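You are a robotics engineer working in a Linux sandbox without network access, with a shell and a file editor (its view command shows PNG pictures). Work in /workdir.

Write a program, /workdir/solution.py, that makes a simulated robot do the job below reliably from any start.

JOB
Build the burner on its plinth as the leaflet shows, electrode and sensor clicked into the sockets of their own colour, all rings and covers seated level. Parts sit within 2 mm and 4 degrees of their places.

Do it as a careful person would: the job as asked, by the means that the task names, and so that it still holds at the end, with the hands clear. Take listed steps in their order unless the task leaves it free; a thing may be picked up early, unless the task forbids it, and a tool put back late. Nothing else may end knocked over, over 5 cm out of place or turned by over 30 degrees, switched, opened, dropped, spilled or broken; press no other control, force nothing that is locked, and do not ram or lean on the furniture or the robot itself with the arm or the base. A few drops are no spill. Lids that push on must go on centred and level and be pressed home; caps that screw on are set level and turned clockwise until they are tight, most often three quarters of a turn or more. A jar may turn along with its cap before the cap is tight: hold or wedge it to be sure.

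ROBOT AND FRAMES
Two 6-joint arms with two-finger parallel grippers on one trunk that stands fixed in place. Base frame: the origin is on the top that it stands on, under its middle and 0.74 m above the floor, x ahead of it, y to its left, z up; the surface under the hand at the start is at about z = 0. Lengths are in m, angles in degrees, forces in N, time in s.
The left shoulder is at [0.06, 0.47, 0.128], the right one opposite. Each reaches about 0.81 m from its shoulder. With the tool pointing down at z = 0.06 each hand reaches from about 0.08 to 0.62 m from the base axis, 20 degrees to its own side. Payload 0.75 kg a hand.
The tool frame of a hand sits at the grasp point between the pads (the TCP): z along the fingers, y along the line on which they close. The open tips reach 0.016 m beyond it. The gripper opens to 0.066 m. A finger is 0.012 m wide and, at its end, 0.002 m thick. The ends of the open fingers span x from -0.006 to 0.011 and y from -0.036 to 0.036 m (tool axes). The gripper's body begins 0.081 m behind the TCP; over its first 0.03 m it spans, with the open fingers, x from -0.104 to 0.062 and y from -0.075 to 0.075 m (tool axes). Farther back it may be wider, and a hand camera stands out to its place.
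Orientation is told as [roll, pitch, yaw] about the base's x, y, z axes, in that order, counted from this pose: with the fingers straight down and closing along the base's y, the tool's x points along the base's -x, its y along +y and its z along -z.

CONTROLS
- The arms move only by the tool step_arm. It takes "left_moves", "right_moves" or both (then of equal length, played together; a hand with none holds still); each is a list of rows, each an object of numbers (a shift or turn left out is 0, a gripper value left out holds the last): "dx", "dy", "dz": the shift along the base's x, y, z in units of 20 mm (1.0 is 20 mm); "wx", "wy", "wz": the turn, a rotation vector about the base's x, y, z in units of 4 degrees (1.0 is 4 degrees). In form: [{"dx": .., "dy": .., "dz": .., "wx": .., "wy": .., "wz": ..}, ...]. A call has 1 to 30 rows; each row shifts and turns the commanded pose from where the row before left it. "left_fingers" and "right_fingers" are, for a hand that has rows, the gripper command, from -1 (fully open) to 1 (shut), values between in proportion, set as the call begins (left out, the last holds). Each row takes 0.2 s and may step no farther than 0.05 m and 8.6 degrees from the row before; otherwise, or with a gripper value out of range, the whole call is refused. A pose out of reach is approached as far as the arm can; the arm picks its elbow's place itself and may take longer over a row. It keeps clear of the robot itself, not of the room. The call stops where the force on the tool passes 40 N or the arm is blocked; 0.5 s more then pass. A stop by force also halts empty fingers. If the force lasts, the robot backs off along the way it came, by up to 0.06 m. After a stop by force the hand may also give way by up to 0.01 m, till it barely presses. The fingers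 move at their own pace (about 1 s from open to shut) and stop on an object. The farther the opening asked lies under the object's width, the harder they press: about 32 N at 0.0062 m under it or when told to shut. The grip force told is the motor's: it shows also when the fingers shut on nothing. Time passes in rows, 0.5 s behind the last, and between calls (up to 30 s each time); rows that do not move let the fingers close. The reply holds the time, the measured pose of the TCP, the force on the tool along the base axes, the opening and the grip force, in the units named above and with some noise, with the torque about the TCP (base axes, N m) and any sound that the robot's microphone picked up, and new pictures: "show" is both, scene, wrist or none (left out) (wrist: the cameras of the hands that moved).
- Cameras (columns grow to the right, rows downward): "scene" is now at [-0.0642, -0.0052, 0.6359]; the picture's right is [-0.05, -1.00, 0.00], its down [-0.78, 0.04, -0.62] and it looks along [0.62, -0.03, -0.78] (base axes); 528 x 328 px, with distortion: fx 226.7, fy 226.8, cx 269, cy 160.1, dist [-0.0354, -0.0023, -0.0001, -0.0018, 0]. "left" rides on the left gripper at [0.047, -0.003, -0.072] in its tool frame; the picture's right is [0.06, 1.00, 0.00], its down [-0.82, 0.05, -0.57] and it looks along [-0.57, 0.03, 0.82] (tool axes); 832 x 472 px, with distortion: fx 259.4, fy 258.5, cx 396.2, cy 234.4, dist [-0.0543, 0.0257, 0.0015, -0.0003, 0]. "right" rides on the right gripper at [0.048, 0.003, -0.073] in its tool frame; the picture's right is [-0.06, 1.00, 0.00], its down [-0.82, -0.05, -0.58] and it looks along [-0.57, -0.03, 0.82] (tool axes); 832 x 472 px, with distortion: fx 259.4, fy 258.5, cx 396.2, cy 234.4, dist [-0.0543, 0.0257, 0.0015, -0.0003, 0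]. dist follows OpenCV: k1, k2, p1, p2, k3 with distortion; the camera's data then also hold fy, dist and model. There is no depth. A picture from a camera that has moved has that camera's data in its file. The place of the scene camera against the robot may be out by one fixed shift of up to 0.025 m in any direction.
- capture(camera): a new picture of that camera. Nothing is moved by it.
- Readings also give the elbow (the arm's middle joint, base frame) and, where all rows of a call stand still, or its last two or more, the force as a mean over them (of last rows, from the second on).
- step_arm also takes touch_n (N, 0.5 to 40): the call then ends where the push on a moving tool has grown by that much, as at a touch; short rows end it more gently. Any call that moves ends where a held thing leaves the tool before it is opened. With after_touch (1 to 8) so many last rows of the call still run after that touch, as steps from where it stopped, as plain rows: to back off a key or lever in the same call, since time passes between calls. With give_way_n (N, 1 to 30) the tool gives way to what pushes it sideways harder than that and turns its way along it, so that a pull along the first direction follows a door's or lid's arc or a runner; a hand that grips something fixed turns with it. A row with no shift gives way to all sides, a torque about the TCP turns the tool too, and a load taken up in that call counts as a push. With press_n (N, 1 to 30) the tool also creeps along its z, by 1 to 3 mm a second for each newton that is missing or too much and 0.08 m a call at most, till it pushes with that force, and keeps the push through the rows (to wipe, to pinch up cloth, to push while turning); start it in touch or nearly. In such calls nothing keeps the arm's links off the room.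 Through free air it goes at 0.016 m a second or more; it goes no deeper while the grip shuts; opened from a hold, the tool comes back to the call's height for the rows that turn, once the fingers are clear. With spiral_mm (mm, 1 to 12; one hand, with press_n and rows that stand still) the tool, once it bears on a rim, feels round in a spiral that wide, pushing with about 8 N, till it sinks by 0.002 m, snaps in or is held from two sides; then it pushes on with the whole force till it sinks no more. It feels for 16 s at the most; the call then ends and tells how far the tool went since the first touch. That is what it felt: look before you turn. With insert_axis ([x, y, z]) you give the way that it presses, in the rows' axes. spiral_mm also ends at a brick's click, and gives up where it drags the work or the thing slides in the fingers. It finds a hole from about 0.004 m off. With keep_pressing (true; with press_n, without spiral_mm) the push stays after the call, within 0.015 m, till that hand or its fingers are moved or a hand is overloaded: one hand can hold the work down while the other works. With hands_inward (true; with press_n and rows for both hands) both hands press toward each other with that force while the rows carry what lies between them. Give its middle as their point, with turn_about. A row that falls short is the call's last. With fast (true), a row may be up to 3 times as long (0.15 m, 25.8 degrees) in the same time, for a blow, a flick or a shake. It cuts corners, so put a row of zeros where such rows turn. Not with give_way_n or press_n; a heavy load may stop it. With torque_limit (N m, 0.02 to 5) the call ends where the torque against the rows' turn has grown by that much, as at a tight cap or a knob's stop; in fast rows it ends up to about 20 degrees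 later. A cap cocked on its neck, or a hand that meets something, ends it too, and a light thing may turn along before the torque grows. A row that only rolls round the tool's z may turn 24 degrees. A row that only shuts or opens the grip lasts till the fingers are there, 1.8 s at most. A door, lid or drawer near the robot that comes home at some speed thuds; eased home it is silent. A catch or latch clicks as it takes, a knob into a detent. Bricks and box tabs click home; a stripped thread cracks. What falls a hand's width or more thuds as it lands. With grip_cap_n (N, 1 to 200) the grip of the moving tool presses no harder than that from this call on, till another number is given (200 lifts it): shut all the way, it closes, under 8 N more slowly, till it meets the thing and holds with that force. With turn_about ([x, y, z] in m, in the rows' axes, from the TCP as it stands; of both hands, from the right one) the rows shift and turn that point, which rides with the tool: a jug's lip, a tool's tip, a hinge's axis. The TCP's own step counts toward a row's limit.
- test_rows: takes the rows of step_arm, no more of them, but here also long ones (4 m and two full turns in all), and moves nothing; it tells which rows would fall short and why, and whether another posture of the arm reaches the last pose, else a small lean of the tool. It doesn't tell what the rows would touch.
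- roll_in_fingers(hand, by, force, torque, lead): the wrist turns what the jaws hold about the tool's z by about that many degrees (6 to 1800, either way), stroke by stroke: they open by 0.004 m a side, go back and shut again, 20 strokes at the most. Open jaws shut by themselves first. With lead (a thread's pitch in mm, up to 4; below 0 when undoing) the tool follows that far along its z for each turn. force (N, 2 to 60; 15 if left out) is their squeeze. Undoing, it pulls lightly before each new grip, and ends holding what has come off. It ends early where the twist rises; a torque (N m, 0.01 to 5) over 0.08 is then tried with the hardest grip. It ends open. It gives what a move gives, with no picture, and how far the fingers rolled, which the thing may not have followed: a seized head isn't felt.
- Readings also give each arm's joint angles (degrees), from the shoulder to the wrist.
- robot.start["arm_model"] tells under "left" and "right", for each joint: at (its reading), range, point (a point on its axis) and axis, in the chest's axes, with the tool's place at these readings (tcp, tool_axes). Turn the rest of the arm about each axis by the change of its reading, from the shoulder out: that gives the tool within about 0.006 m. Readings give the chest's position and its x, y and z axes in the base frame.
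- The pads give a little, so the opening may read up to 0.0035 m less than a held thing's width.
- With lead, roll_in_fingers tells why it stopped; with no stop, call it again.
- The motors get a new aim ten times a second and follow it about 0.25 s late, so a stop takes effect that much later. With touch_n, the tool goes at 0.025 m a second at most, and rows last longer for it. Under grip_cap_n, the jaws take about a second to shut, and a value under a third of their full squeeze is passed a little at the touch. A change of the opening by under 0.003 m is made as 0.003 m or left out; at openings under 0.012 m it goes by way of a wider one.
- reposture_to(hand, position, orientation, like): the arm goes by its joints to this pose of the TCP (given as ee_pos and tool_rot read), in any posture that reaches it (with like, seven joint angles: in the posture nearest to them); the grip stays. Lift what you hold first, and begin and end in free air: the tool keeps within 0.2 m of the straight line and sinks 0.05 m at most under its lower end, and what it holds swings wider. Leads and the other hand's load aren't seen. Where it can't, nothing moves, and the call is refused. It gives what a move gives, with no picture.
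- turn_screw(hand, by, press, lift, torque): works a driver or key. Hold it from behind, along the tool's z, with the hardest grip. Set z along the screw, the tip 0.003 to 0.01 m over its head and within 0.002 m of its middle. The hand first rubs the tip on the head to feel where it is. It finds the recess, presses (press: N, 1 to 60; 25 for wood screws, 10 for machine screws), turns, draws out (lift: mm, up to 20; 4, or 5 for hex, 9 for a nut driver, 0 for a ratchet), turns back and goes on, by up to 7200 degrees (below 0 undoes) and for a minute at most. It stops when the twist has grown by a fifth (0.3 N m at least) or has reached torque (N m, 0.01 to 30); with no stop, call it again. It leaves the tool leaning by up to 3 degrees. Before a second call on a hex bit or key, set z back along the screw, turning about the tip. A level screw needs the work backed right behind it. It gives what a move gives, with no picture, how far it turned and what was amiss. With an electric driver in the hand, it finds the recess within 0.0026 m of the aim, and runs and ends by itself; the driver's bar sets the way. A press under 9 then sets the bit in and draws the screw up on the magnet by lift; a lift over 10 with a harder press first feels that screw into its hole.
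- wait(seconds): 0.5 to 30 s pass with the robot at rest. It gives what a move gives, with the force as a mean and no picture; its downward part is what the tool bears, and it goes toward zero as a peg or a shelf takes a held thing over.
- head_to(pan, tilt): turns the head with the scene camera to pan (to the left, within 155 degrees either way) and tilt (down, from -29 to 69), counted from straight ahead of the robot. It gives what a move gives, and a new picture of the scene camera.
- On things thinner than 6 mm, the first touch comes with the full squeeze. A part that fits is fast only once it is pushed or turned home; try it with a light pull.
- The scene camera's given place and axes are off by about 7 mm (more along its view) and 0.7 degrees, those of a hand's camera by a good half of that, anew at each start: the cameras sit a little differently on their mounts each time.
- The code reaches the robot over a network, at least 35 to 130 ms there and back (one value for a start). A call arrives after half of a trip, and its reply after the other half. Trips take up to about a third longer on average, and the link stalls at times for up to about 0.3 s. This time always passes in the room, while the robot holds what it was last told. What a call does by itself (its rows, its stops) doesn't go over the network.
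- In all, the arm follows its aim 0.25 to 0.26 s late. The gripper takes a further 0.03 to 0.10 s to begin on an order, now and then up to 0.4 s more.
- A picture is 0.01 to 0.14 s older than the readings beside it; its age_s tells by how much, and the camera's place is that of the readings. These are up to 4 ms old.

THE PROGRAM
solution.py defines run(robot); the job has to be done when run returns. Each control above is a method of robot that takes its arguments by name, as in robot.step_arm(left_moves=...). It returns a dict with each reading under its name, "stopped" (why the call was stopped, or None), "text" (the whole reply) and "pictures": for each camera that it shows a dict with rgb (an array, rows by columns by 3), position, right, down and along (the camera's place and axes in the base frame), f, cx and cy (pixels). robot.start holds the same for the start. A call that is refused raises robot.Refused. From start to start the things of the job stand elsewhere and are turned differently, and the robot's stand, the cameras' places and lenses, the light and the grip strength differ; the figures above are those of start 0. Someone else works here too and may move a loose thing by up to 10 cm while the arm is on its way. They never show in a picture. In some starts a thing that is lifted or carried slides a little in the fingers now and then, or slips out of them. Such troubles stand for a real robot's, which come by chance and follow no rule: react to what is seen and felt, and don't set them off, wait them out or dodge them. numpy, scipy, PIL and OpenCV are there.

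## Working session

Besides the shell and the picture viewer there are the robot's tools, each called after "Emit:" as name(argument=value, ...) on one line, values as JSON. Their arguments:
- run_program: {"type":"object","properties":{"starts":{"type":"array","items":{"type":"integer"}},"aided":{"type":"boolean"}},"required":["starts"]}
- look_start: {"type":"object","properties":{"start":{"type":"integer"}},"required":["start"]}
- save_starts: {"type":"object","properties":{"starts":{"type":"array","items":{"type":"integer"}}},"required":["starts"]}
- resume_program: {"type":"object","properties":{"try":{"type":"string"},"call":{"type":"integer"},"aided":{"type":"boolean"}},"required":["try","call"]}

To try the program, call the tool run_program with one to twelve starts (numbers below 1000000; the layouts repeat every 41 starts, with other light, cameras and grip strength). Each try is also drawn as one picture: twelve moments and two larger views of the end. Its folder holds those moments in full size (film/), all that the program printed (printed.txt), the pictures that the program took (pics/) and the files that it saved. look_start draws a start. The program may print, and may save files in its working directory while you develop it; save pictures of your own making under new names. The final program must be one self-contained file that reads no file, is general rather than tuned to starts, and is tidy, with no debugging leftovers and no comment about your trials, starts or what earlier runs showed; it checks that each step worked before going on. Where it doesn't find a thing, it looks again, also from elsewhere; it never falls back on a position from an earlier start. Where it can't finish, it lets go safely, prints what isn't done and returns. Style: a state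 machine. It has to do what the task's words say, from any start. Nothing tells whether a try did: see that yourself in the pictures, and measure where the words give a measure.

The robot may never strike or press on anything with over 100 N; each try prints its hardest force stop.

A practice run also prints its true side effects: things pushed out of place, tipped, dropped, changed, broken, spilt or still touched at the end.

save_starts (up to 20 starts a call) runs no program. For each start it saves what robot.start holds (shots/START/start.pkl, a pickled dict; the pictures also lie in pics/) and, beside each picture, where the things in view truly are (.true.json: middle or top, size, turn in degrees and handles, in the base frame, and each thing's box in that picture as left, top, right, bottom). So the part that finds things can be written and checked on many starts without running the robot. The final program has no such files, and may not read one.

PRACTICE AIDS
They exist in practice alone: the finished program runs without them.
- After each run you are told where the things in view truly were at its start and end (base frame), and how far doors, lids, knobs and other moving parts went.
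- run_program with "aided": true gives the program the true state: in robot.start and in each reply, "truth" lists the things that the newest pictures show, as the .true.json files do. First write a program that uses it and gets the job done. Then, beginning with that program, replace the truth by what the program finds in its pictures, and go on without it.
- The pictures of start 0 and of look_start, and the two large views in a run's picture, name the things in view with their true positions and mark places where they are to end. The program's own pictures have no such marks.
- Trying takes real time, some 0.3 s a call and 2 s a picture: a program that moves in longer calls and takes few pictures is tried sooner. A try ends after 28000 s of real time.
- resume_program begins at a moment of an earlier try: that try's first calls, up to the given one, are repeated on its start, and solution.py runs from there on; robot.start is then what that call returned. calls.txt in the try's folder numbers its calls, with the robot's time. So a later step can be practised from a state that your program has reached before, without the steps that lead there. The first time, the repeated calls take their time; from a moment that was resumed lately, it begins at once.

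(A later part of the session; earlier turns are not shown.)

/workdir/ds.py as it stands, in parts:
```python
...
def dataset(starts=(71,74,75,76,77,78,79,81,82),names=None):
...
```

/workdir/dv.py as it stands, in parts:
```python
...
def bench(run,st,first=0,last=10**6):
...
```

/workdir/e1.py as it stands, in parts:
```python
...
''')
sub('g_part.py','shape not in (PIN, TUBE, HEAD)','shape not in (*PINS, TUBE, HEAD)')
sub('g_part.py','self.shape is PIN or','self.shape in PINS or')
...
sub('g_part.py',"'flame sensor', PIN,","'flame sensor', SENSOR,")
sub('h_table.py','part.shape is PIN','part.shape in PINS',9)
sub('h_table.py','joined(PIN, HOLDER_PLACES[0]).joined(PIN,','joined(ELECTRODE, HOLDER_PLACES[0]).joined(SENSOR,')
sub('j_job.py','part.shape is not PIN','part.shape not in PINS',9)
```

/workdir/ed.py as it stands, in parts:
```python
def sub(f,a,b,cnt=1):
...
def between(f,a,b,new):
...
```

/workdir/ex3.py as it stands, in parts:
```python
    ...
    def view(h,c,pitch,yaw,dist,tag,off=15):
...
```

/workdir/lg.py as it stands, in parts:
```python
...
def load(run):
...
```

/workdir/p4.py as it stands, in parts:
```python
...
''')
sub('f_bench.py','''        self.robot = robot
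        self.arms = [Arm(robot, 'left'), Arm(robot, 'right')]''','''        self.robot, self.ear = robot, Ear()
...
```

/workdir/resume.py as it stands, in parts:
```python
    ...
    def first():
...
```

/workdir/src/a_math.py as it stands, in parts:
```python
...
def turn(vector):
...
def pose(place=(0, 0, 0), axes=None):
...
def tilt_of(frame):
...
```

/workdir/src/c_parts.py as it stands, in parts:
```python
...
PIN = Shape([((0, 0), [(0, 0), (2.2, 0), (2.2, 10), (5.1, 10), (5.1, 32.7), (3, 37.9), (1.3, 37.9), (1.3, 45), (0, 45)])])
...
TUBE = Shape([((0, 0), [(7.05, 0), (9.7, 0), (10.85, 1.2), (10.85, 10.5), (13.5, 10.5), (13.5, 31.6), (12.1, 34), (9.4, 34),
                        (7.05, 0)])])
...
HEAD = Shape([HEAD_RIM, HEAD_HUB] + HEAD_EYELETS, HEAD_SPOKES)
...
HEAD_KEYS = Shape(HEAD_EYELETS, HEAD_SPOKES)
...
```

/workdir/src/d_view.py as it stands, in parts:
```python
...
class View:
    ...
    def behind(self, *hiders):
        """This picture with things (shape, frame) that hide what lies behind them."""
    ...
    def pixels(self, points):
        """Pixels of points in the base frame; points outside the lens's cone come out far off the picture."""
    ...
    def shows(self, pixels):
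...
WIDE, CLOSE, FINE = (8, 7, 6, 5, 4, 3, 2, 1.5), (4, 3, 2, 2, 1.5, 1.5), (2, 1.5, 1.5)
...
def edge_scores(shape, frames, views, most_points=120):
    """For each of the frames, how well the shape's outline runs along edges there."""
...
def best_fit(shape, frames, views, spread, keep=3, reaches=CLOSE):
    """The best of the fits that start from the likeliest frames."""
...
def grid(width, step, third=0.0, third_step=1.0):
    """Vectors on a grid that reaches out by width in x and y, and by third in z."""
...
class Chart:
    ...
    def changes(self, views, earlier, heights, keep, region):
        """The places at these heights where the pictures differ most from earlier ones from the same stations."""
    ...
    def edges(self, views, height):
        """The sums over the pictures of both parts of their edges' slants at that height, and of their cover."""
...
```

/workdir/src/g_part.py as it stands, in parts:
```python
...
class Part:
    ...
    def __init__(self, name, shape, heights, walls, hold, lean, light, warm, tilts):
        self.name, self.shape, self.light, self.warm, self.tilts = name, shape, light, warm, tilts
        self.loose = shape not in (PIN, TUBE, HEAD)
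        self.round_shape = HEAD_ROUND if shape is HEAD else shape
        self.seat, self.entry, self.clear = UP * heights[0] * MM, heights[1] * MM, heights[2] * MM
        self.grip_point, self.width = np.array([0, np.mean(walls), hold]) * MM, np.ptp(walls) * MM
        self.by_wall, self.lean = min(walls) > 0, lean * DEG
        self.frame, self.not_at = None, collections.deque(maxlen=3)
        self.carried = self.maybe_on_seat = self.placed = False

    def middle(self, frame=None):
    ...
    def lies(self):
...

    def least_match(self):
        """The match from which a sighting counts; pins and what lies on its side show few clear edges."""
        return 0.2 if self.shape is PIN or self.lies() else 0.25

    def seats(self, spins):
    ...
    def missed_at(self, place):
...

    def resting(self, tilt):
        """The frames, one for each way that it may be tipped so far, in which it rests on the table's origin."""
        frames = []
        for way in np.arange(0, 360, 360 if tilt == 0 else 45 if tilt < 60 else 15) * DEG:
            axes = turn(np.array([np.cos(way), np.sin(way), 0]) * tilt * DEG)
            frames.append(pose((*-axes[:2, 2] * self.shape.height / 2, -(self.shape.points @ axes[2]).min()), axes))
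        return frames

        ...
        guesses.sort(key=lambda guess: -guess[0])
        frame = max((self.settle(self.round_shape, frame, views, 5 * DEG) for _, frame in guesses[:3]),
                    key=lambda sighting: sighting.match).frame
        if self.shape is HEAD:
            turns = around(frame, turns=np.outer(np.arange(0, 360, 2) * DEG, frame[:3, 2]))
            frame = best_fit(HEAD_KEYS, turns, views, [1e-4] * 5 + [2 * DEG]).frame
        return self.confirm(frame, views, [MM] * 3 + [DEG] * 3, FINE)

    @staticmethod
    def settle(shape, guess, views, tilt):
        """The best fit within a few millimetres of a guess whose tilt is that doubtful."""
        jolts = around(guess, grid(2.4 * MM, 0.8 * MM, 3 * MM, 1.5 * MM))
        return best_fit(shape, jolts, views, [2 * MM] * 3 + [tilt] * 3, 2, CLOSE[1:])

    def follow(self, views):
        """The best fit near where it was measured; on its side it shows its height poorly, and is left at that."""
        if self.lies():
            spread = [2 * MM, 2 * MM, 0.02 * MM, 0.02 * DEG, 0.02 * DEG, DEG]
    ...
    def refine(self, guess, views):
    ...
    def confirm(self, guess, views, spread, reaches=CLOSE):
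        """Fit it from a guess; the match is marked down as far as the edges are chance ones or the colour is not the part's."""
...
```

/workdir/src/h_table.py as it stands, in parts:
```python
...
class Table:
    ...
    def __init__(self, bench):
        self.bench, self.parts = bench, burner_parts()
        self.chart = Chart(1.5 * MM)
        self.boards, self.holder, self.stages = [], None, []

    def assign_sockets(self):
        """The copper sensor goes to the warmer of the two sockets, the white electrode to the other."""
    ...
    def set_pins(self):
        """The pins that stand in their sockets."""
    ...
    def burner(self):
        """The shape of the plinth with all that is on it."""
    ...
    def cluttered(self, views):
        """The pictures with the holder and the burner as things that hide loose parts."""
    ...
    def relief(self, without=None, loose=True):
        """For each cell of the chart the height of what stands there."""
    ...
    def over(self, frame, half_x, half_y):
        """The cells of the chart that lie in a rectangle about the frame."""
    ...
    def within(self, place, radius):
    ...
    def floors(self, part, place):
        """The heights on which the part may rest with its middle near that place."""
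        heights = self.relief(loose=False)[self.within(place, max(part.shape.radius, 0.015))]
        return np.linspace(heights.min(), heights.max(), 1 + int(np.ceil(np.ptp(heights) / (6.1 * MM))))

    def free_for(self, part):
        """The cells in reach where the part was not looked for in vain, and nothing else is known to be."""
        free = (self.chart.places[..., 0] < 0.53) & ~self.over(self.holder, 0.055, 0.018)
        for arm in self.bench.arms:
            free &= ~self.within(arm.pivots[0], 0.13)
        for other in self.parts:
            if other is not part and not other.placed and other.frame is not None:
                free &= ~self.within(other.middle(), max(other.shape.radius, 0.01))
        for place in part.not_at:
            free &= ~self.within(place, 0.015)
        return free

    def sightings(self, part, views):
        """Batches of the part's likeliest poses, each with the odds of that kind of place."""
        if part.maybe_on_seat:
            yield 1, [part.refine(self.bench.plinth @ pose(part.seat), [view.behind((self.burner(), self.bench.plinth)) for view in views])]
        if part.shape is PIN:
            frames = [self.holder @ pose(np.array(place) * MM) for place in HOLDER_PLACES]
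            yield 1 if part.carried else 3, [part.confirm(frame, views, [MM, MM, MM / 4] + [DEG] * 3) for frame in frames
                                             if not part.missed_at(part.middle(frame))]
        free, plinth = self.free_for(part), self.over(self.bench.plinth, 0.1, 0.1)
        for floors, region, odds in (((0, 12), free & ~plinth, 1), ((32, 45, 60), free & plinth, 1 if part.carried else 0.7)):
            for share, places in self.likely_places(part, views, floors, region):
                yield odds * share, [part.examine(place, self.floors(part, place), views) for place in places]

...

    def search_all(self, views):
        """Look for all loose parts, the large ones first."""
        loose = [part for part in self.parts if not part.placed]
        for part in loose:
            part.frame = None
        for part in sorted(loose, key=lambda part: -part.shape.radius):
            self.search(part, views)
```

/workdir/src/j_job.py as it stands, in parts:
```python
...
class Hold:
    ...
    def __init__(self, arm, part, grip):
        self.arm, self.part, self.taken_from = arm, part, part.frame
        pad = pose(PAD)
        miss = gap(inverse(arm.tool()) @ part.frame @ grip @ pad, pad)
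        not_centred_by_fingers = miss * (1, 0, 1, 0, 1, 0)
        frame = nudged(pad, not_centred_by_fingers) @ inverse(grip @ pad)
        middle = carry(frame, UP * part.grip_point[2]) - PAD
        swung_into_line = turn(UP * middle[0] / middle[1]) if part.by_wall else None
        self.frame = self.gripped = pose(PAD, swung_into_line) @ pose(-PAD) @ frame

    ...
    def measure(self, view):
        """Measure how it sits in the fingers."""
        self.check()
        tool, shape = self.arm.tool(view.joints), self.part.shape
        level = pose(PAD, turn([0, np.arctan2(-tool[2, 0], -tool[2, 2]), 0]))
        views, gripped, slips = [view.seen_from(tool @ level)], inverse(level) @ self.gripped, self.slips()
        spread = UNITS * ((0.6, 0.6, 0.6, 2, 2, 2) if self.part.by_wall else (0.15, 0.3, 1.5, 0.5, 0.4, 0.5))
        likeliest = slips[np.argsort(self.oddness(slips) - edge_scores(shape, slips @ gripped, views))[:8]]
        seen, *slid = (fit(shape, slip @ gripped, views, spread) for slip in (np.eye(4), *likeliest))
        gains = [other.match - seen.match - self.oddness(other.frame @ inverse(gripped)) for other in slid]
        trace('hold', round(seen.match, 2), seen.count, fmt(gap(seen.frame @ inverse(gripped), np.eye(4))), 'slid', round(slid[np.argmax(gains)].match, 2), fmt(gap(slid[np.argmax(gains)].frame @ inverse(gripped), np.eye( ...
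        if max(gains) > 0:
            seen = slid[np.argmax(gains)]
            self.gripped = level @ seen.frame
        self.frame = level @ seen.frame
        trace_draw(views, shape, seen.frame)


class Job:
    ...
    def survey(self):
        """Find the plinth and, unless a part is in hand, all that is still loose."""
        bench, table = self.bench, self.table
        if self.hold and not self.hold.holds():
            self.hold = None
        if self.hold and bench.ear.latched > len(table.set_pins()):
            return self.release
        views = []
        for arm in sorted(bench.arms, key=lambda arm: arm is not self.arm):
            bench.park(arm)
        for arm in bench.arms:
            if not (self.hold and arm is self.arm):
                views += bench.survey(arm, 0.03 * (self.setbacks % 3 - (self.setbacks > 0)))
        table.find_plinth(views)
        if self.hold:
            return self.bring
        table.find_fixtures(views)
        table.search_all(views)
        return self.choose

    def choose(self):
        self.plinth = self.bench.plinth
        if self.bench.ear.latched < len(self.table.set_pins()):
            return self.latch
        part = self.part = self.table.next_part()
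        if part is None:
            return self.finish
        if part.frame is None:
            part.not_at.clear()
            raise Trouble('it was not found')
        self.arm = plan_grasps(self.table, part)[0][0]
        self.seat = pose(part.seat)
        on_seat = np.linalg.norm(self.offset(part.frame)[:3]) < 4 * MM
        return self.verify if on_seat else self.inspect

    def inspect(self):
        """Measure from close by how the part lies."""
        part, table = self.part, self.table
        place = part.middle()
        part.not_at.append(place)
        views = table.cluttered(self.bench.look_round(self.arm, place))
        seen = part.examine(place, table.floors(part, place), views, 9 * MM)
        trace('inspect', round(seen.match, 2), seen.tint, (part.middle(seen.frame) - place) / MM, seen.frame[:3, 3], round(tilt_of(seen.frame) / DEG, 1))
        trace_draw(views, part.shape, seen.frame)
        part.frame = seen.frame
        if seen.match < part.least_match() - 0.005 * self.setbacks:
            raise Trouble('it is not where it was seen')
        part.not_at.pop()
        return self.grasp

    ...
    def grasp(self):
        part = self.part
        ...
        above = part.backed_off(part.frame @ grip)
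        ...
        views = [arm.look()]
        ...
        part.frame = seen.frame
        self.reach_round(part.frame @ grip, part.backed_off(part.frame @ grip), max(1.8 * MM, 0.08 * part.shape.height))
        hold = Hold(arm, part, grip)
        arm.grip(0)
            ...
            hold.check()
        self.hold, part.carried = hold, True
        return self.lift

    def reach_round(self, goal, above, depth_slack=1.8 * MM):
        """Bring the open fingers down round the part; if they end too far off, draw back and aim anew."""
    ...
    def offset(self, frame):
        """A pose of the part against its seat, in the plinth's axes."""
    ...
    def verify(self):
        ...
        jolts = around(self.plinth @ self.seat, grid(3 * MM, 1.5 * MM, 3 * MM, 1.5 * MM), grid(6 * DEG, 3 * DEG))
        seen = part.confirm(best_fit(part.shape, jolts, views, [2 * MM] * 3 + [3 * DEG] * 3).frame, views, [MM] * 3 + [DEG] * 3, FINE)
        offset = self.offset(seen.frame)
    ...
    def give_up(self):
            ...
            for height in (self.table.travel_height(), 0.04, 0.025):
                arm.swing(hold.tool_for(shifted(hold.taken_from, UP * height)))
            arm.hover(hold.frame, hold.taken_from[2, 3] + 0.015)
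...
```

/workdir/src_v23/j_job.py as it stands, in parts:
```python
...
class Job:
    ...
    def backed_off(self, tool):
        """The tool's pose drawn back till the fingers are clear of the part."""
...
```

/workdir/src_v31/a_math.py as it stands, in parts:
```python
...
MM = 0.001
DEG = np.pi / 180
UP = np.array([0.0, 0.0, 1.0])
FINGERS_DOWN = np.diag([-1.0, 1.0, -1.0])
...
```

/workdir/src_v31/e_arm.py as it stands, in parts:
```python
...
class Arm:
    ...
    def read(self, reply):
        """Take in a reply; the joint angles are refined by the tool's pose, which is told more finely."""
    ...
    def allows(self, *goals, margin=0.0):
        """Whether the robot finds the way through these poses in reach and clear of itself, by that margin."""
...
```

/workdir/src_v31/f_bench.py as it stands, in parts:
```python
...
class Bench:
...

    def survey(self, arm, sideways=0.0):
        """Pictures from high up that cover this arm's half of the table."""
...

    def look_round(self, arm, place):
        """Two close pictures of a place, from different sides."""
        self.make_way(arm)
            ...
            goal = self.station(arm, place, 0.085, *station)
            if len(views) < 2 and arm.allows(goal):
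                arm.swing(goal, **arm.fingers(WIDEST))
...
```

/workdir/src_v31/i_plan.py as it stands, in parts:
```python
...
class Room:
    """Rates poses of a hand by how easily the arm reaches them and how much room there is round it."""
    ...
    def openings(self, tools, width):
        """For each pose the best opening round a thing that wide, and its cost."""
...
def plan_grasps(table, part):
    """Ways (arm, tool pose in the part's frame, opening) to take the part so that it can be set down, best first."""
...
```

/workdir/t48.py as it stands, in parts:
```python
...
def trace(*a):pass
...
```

```bash
cd /workdir && cat > /tmp/e.py <<'E'
from ed import *
# parts
sub('g_part.py',"""        self.frame, self.not_at = None, collections.deque(maxlen=3)
        self.carried = self.maybe_on_seat = self.placed = False
""","""        self.frame = self.taken_from = None
        self.not_at = collections.deque(maxlen=4)
        self.maybe_on_seat = self.placed = False
""")
sub('g_part.py',"""    def least_match(self):
        \"\"\"The match from which a sighting counts; pins and what lies on its side show few clear edges.\"\"\"
        return 0.2 if self.shape is PIN or self.lies() else 0.25
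""","""    def may_have_tumbled(self):
        \"\"\"Whether it is a slim part that has been lifted and is not in its place; such a one can lie or lean any way.\"\"\"
        return self.shape in (PIN, TUBE) and self.taken_from is not None and not self.placed

    def least_match(self):
        \"\"\"The match from which a sighting counts; pins and what lies on its side show fewer clear edges.\"\"\"
        return 0.25 - 0.05 * (self.shape is PIN) - 0.05 * self.lies()
""")
between('g_part.py',"    def resting(self, tilt):","    @staticmethod\n    def settle",'''    def resting(self, tilt, ways=None):
        """The frames, one for each way that it may be tipped so far, in which it rests on the table's origin."""
        frames = []
        for way in np.linspace(0, 2 * np.pi, ways or (1 if tilt == 0 else 8 if tilt < 60 else 24), endpoint=False):
            axes = turn(np.array([np.cos(way), np.sin(way), 0]) * tilt * DEG)
            frames.append(pose((*-axes[:2, 2] * self.shape.height / 2, -(self.shape.points @ axes[2]).min()), axes))
        return frames

    def guesses(self, attitudes, place, floors, views, width):
        """For each attitude the best pose near the place and on one of the floors, the likeliest first."""
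        shifts = np.vstack([grid(width, 1.5 * MM) + (place[0], place[1], floor) for floor in floors])
        found = []
        for frames in (around(attitude, shifts) for attitude in attitudes):
            scores = edge_scores(self.round_shape, frames, views, 80)
            found.append((scores.max(), frames[scores.argmax()]))
        return [frame for _, frame in sorted(found, key=lambda guess: -guess[0])]

    def examine(self, place, floors, views, width=6 * MM):
        """The pose, in one of the ways it usually rests, that fits best with its middle near that place."""
        views = [view for view in views if view.shows(view.pixels(place))] or views
        guesses = self.guesses([frame for tilt in self.tilts for frame in self.resting(tilt)], place, floors, views, width)
        frame = max((self.settle(self.round_shape, guess, views, 5 * DEG) for guess in guesses[:3]),
                    key=lambda sighting: sighting.match).frame
        if self.shape is HEAD:
            turns = around(frame, turns=np.outer(np.arange(0, 360, 2) * DEG, frame[:3, 2]))
            frame = best_fit(HEAD_KEYS, turns, views, [1e-4] * 5 + [2 * DEG]).frame
        return self.confirm(frame, views, UNITS, FINE)

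    def rummage(self, place, floors, views):
        """The pose, however it lies or leans, that fits best with its middle roughly at that place."""
        attitudes = [frame for tilt in range(0, 181, 10) for frame in self.resting(tilt, 1 + int(36 * np.sin(tilt * DEG)))]
        found = []
        for guess in self.guesses(attitudes, place, floors, views, 15 * MM)[:12]:
            turns = grid(5 * DEG, 2.5 * DEG) @ guess[:3, :3].T
            jolts = around(guess, grid(2 * MM, MM, 3 * MM, 1.5 * MM), turns, self.shape.height / 2)
            frame = best_fit(self.shape, jolts, views, [2 * MM] * 3 + [4 * DEG] * 3, 1, CLOSE[1:]).frame
            found.append(self.confirm(frame, views, UNITS, FINE))
        return max(found, key=lambda sighting: sighting.match)

''')
for f in ('g_part.py','j_job.py'):
    s=open('src/'+f).read().replace('[MM] * 3 + [DEG] * 3','UNITS');open('src/'+f,'w').write(s)
# table
sub('h_table.py',"self.boards, self.holder, self.stages = [], None, []\n","self.boards, self.holder, self.stages = [], None, []\n        self.earlier_views = []\n")
sub('h_table.py',"heights = self.relief(loose=False)[self.within(place, max(part.shape.radius, 0.015))]","heights = self.relief(part, loose=part.may_have_tumbled())[self.within(place, max(part.shape.radius, 0.015))]")
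between('h_table.py',"    def free_for(self, part):","    def sightings",'''    def in_reach(self):
        near_base = [self.within(arm.pivots[0], 0.13) for arm in self.bench.arms]
        return (self.chart.places[..., 0] < 0.53) & ~np.any(near_base, 0)

    def free_for(self, part):
        """The cells in reach where the part was not looked for in vain, and nothing else is known to be."""
        free = self.in_reach() & ~self.over(self.holder, 0.055, 0.018)
        for other in self.parts:
            if other is not part and not other.placed and other.frame is not None:
                free &= ~self.within(other.middle(), max(other.shape.radius, 0.01))
        for place in part.not_at:
            free &= ~self.within(place, 0.015)
        return free

    def on_seat(self, part, views):
        """The part as found on its seat."""
        return part.refine(self.bench.plinth @ pose(part.seat), [view.behind((self.burner(), self.bench.plinth)) for view in views])

''')
sub('h_table.py',"yield 1, [part.refine(self.bench.plinth @ pose(part.seat), [view.behind((self.burner(), self.bench.plinth)) for view in views])]","yield 1, [self.on_seat(part, views)]")
sub('h_table.py',"""            yield 1 if part.carried else 3, [part.confirm(frame, views, [MM, MM, MM / 4] + [DEG] * 3) for frame in frames
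                                             if not part.missed_at(part.middle(frame))]""","""            yield 3, [part.confirm(frame, views, [MM, MM, MM / 4] + [DEG] * 3) for frame in frames
                      if not part.missed_at(part.middle(frame))]""")
sub('h_table.py',"1 if part.carried else 0.7)):","0.7 if part.taken_from is None else 1)):")
between('h_table.py',"    def search_all(self, views):",None,'''    def track_down(self, part, views):
        """Guess where a slim part has fallen: onto its seat, back to where it was taken, or where the table has changed."""
        views = self.cluttered(views)
        sightings = [self.on_seat(part, views)] if part.maybe_on_seat else []
        sightings.append(part.refine(part.taken_from, views))
        explained = [other.middle(other.taken_from) for other in self.parts if other.taken_from is not None]
        explained += [pin.middle() for pin in self.set_pins()]
        places = self.chart.changes(views, self.earlier_views, self.relief(loose=False) + 7 * MM, 4, self.in_reach())
        places.sort(key=lambda place: np.linalg.norm((place - explained)[:, :2], axis=1).min() < 0.02)
        frames = [seen.frame for seen in sightings if seen.match > 0.25]
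        frames += [pose(place - UP * part.shape.height / 2) for place in places] + [part.taken_from]
        trace('track down', part.name, [round(seen.match, 2) for seen in sightings], *[np.round(part.middle(frame) / MM) for frame in frames])
        part.frame = next((frame for frame in frames if not part.missed_at(part.middle(frame))), None)

    def search_all(self, views):
        """Look for all loose parts, the large ones first."""
        loose = [part for part in self.parts if not part.placed]
        for part in loose:
            part.frame = None
        for part in sorted(loose, key=lambda part: (part.may_have_tumbled(), -part.shape.radius)):
            (self.track_down if part.may_have_tumbled() else self.search)(part, views)
        if not any(part.may_have_tumbled() for part in loose):
            self.earlier_views = views
''')
# bench
sub('f_bench.py',"def survey(self, arm, sideways=0.0):","def survey(self, arm, sideways):")
sub('f_bench.py','''    def look_round(self, arm, place):
        """Two close pictures of a place, from different sides."""''','''    def look_round(self, arm, place, count=2):
        """So many close pictures of a place, from different sides."""''')
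sub('f_bench.py',"if len(views) < 2 and arm.allows(goal):","if len(views) < count and arm.allows(goal):")
# job
sub('j_job.py',"self.arm, self.part, self.taken_from = arm, part, part.frame","self.arm, self.part = arm, part")
sub('j_job.py',"hold.taken_from","hold.part.taken_from",99)
sub('j_job.py',"self.hold, part.carried = hold, True","self.hold, part.taken_from = hold, part.frame\n        part.not_at.clear()")
sub('j_job.py',"views += bench.survey(arm, 0.03 * (self.setbacks % 3 - (self.setbacks > 0)))","views += bench.survey(arm, 0.0)\n                if self.setbacks > 1:\n                    views += bench.survey(arm, 0.035 * (-1) ** self.setbacks)")
sub('j_job.py',"        self.arm = plan_grasps(self.table, part)[0][0]\n        self.seat = pose(part.seat)\n        on_seat = np.linalg.norm(self.offset(part.frame)[:3]) < 4 * MM\n        return self.verify if on_seat else self.inspect",
"        self.seat = pose(part.seat)\n        on_seat = part.maybe_on_seat and np.linalg.norm(self.offset(part.frame)[:3]) < 4 * MM\n        return self.verify if on_seat else self.inspect")
sub('j_job.py',"""        views = table.cluttered(self.bench.look_round(self.arm, place))
        seen = part.examine(place, table.floors(part, place), views, 9 * MM)
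""","""        self.arm, floors = plan_grasps(table, part)[0][0], table.floors(part, place)
        views = table.cluttered(self.bench.look_round(self.arm, place, 5 if part.may_have_tumbled() else 2))
        seen = part.rummage(place, floors, views) if part.may_have_tumbled() else part.examine(place, floors, views, 9 * MM)
""")
E
PYTHONPATH=. python3 /tmp/e.py; grep -n "carried" src/*.py | grep -v e_arm; sed -n '/def give_up/,/def finish/p' src/j_job.py
```

```text
    def give_up(self):
        """Put a part that is still in hand back where it was taken."""
        arm, hold = self.arm, self.hold
        if hold and hold.holds():
            self.bench.park(arm)
            for height in (self.table.travel_height(), 0.04, 0.025):
                arm.swing(hold.tool_for(shifted(hold.part.taken_from, UP * height)))
            arm.hover(hold.frame, hold.part.taken_from[2, 3] + 0.015)
            arm.steer(shifted(hold.part.taken_from, UP * 5 * MM), hold.frame, 6 * DEG)
            arm.dip(hold.frame, hold.part.taken_from[2, 3] - 2 * MM)
            self.let_go()
        return self.finish

    def finish(self):
```

```bash
cd /workdir && cat > /tmp/e.py <<'E'
from ed import *
sub('j_job.py',"""        if max(gains) > 0:
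            seen = slid[np.argmax(gains)]
            self.gripped = level @ seen.frame
        self.frame = level @ seen.frame
""","""        seen = slid[np.argmax(gains)] if max(gains) > 0 else seen
        self.frame = level @ seen.frame
        if max(gains) > 0 or tilt_of(self.place()) > 45 * DEG:
            self.gripped = self.frame
""")
sub('j_job.py',"        self.reach_round(part.frame @ grip, part.backed_off(part.frame @ grip), max(1.8 * MM, 0.08 * part.shape.height))\n",
"        depth_slack = max(1.8 * MM, 0 if part.lies() else 0.08 * part.shape.height)\n        self.reach_round(part.frame @ grip, part.backed_off(part.frame @ grip), depth_slack)\n")
E
PYTHONPATH=. python3 /tmp/e.py; cat > t77.py <<'E'
from ds import *
import dv
TRUE=pickle.load(open('drops_true.pkl','rb'))
last=None
for d in dataset(eval(sys.argv[1])):
    t,part=d['table'],d['part'];T=TRUE.get((d['st'],d['name']))
    if t is not last: t.search_all(d['first']);last=t;F={p.name:p.frame for p in t.parts}
    for p in t.parts: p.frame=F[p.name]
    t.earlier_views=d['O'];part.taken_from=part.frame;t.track_down(part,d['N']);place=part.middle()
    line=f"{d['st']} {d['name'][:5]} tilt {tilt_of(T)/DEG:.0f} guess {np.linalg.norm((place-d['p'])[:2])/MM:.0f}"
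    if part.shape is TUBE and len(d['C'])>1:
        t0=time.time();s=part.rummage(place,t.floors(part,place),t.cluttered(d['C'][:5]));part.frame=s.frame
        line+=f" m {s.match:.2f} d {np.linalg.norm(part.middle(s.frame)-part.middle(T))/MM:.1f} a {np.arccos(np.clip(s.frame[:3,2]@T[:3,2],-1,1))/DEG:.0f} {time.time()-t0:.0f}s"
    else: part.frame=T
    try:
        P=plan_grasps(t,part);line+=f' plan {P[0][0].side} tool tilt {tilt_of(part.frame@P[0][1]@pose(axes=FINGERS_DOWN))/DEG:.0f} lean {tilt_of(P[0][1]@pose(axes=FINGERS_DOWN))/DEG:.0f} open {P[0][2]/MM:.0f} crowd {Room(t).openings((part.frame@P[0][1])[None],part.width)[1][0]:.1f}'
    except Trouble as e: line+=' '+str(e)
    part.taken_from=None
    print(line,flush=True)
E
(timeout 575 python3 t77.py "(71,74,75,76,77)" > /tmp/a.txt 2>&1 &  timeout 575 python3 t77.py "(78,79,81,82)" > /tmp/b.txt 2>&1; wait); cat /tmp/a.txt /tmp/b.txt
```

```text
71 spark tilt 0 guess 11 plan right tool tilt 18 lean 18 open 24 crowd 1.4
71 flame tilt 1 guess 6 plan right tool tilt 7 lean 6 open 24 crowd 0.3
71 mixin tilt 44 guess 5 m 0.58 d 1.4 a 0 50s plan right tool tilt 27 lean 18 open 41 crowd 0.4
74 spark tilt 0 guess 6 plan right tool tilt 18 lean 18 open 24 crowd 1.4
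74 flame tilt 89 guess 5 plan right tool tilt 35 lean 55 open 24 crowd 30.2
74 mixin tilt 180 guess 6 m 0.51 d 0.0 a 0 19s it is out of reach
75 spark tilt 1 guess 9 plan right tool tilt 13 lean 12 open 24 crowd 0.3
75 flame tilt 0 guess 3 plan right tool tilt 12 lean 12 open 24 crowd 0.3
75 mixin tilt 91 guess 1 m 0.42 d 0.0 a 0 16s plan left tool tilt 33 lean 60 open 41 crowd 25.2
76 spark tilt 0 guess 2 plan right tool tilt 12 lean 12 open 24 crowd 0.4
76 flame tilt 1 guess 1 plan right tool tilt 7 lean 6 open 24 crowd 0.3
76 mixin tilt 90 guess 670 plan right tool tilt 51 lean 40 open 41 crowd 10.9
77 spark tilt 116 guess 3 plan right tool tilt 56 lean 60 open 24 crowd 29.3
77 flame tilt 0 guess 11 plan right tool tilt 12 lean 12 open 24 crowd 0.3
77 mixin tilt 90 guess 7 m 0.38 d 0.0 a 0 17s plan left tool tilt 35 lean 60 open 41 crowd 1.6
78 spark tilt 51 guess 4 plan right tool tilt 5 lean 50 open 24 crowd 2.2
78 flame tilt 91 guess 6 plan right tool tilt 36 lean 55 open 24 crowd 15.8
78 mixin tilt 91 guess 6 m 0.41 d 0.0 a 0 9s plan left tool tilt 33 lean 60 open 41 crowd 0.5
79 spark tilt 91 guess 2 plan right tool tilt 32 lean 60 open 24 crowd 4.8
79 flame tilt 61 guess 4 plan right tool tilt 23 lean 40 open 24 crowd 1.0
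79 mixin tilt 60 guess 3 m 0.49 d 0.0 a 0 20s plan left tool tilt 16 lean 45 open 41 crowd 0.3
81 spark tilt 1 guess 6 plan right tool tilt 12 lean 12 open 24 crowd 0.3
81 flame tilt 91 guess 7 plan right tool tilt 32 lean 60 open 24 crowd 6.9
81 mixin tilt 90 guess 5 m 0.43 d 0.0 a 0 50s plan left tool tilt 38 lean 60 open 41 crowd 3.8
82 spark tilt 91 guess 5 plan right tool tilt 36 lean 55 open 24 crowd 5.5
82 flame tilt 112 guess 7 plan right tool tilt 52 lean 60 open 24 crowd 22.6
82 mixin tilt 91 guess 2 m 0.52 d 0.0 a 0 20s plan right tool tilt 33 lean 60 open 41 crowd 14.0
```

```bash
cd /workdir && python3 build.py dev ex17.py && cat resume.py | head -30
```

```text
1997 lines

import pickle as _p
def restored(robot, name):
    S = _p.load(open(f'/workdir/snaps/state_{name}.pkl', 'rb'))
    robot.start = dict(S['start'], pictures={c: dict(p, rgb=np.zeros((472, 832, 3), np.uint8)) for c, p in S['pics'].items()})
    job = Job(robot); b, t = job.bench, job.table
    for a, d in zip(b.arms, S['arms']): vars(a).update(d)
    b.ear.latched, b.plinth = S['latched'], S['plinth']
    vars(t).update(S['table']); vars(job).update(S['job'])
    for p, d in zip(t.parts, S['parts']): vars(p).update(d)
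    t.stages = [PLINTH]
    for part in t.parts: t.stages.append(t.stages[-1].joined(part.shape, part.seat / MM))
    job.part = None if S['part'] is None else t.parts[S['part']]
    job.arm = None if S['arm'] is None else b.arms[S['arm']]
    if S['hold']:
        job.hold = Hold.__new__(Hold); vars(job.hold).update(S['hold'], arm=job.arm, part=job.part)
    return job
def go_on(job, state):
    real = job.calibrate
    def first():
        job.calibrate = real
        return getattr(job, state)
    job.calibrate = first
    job.run()
```

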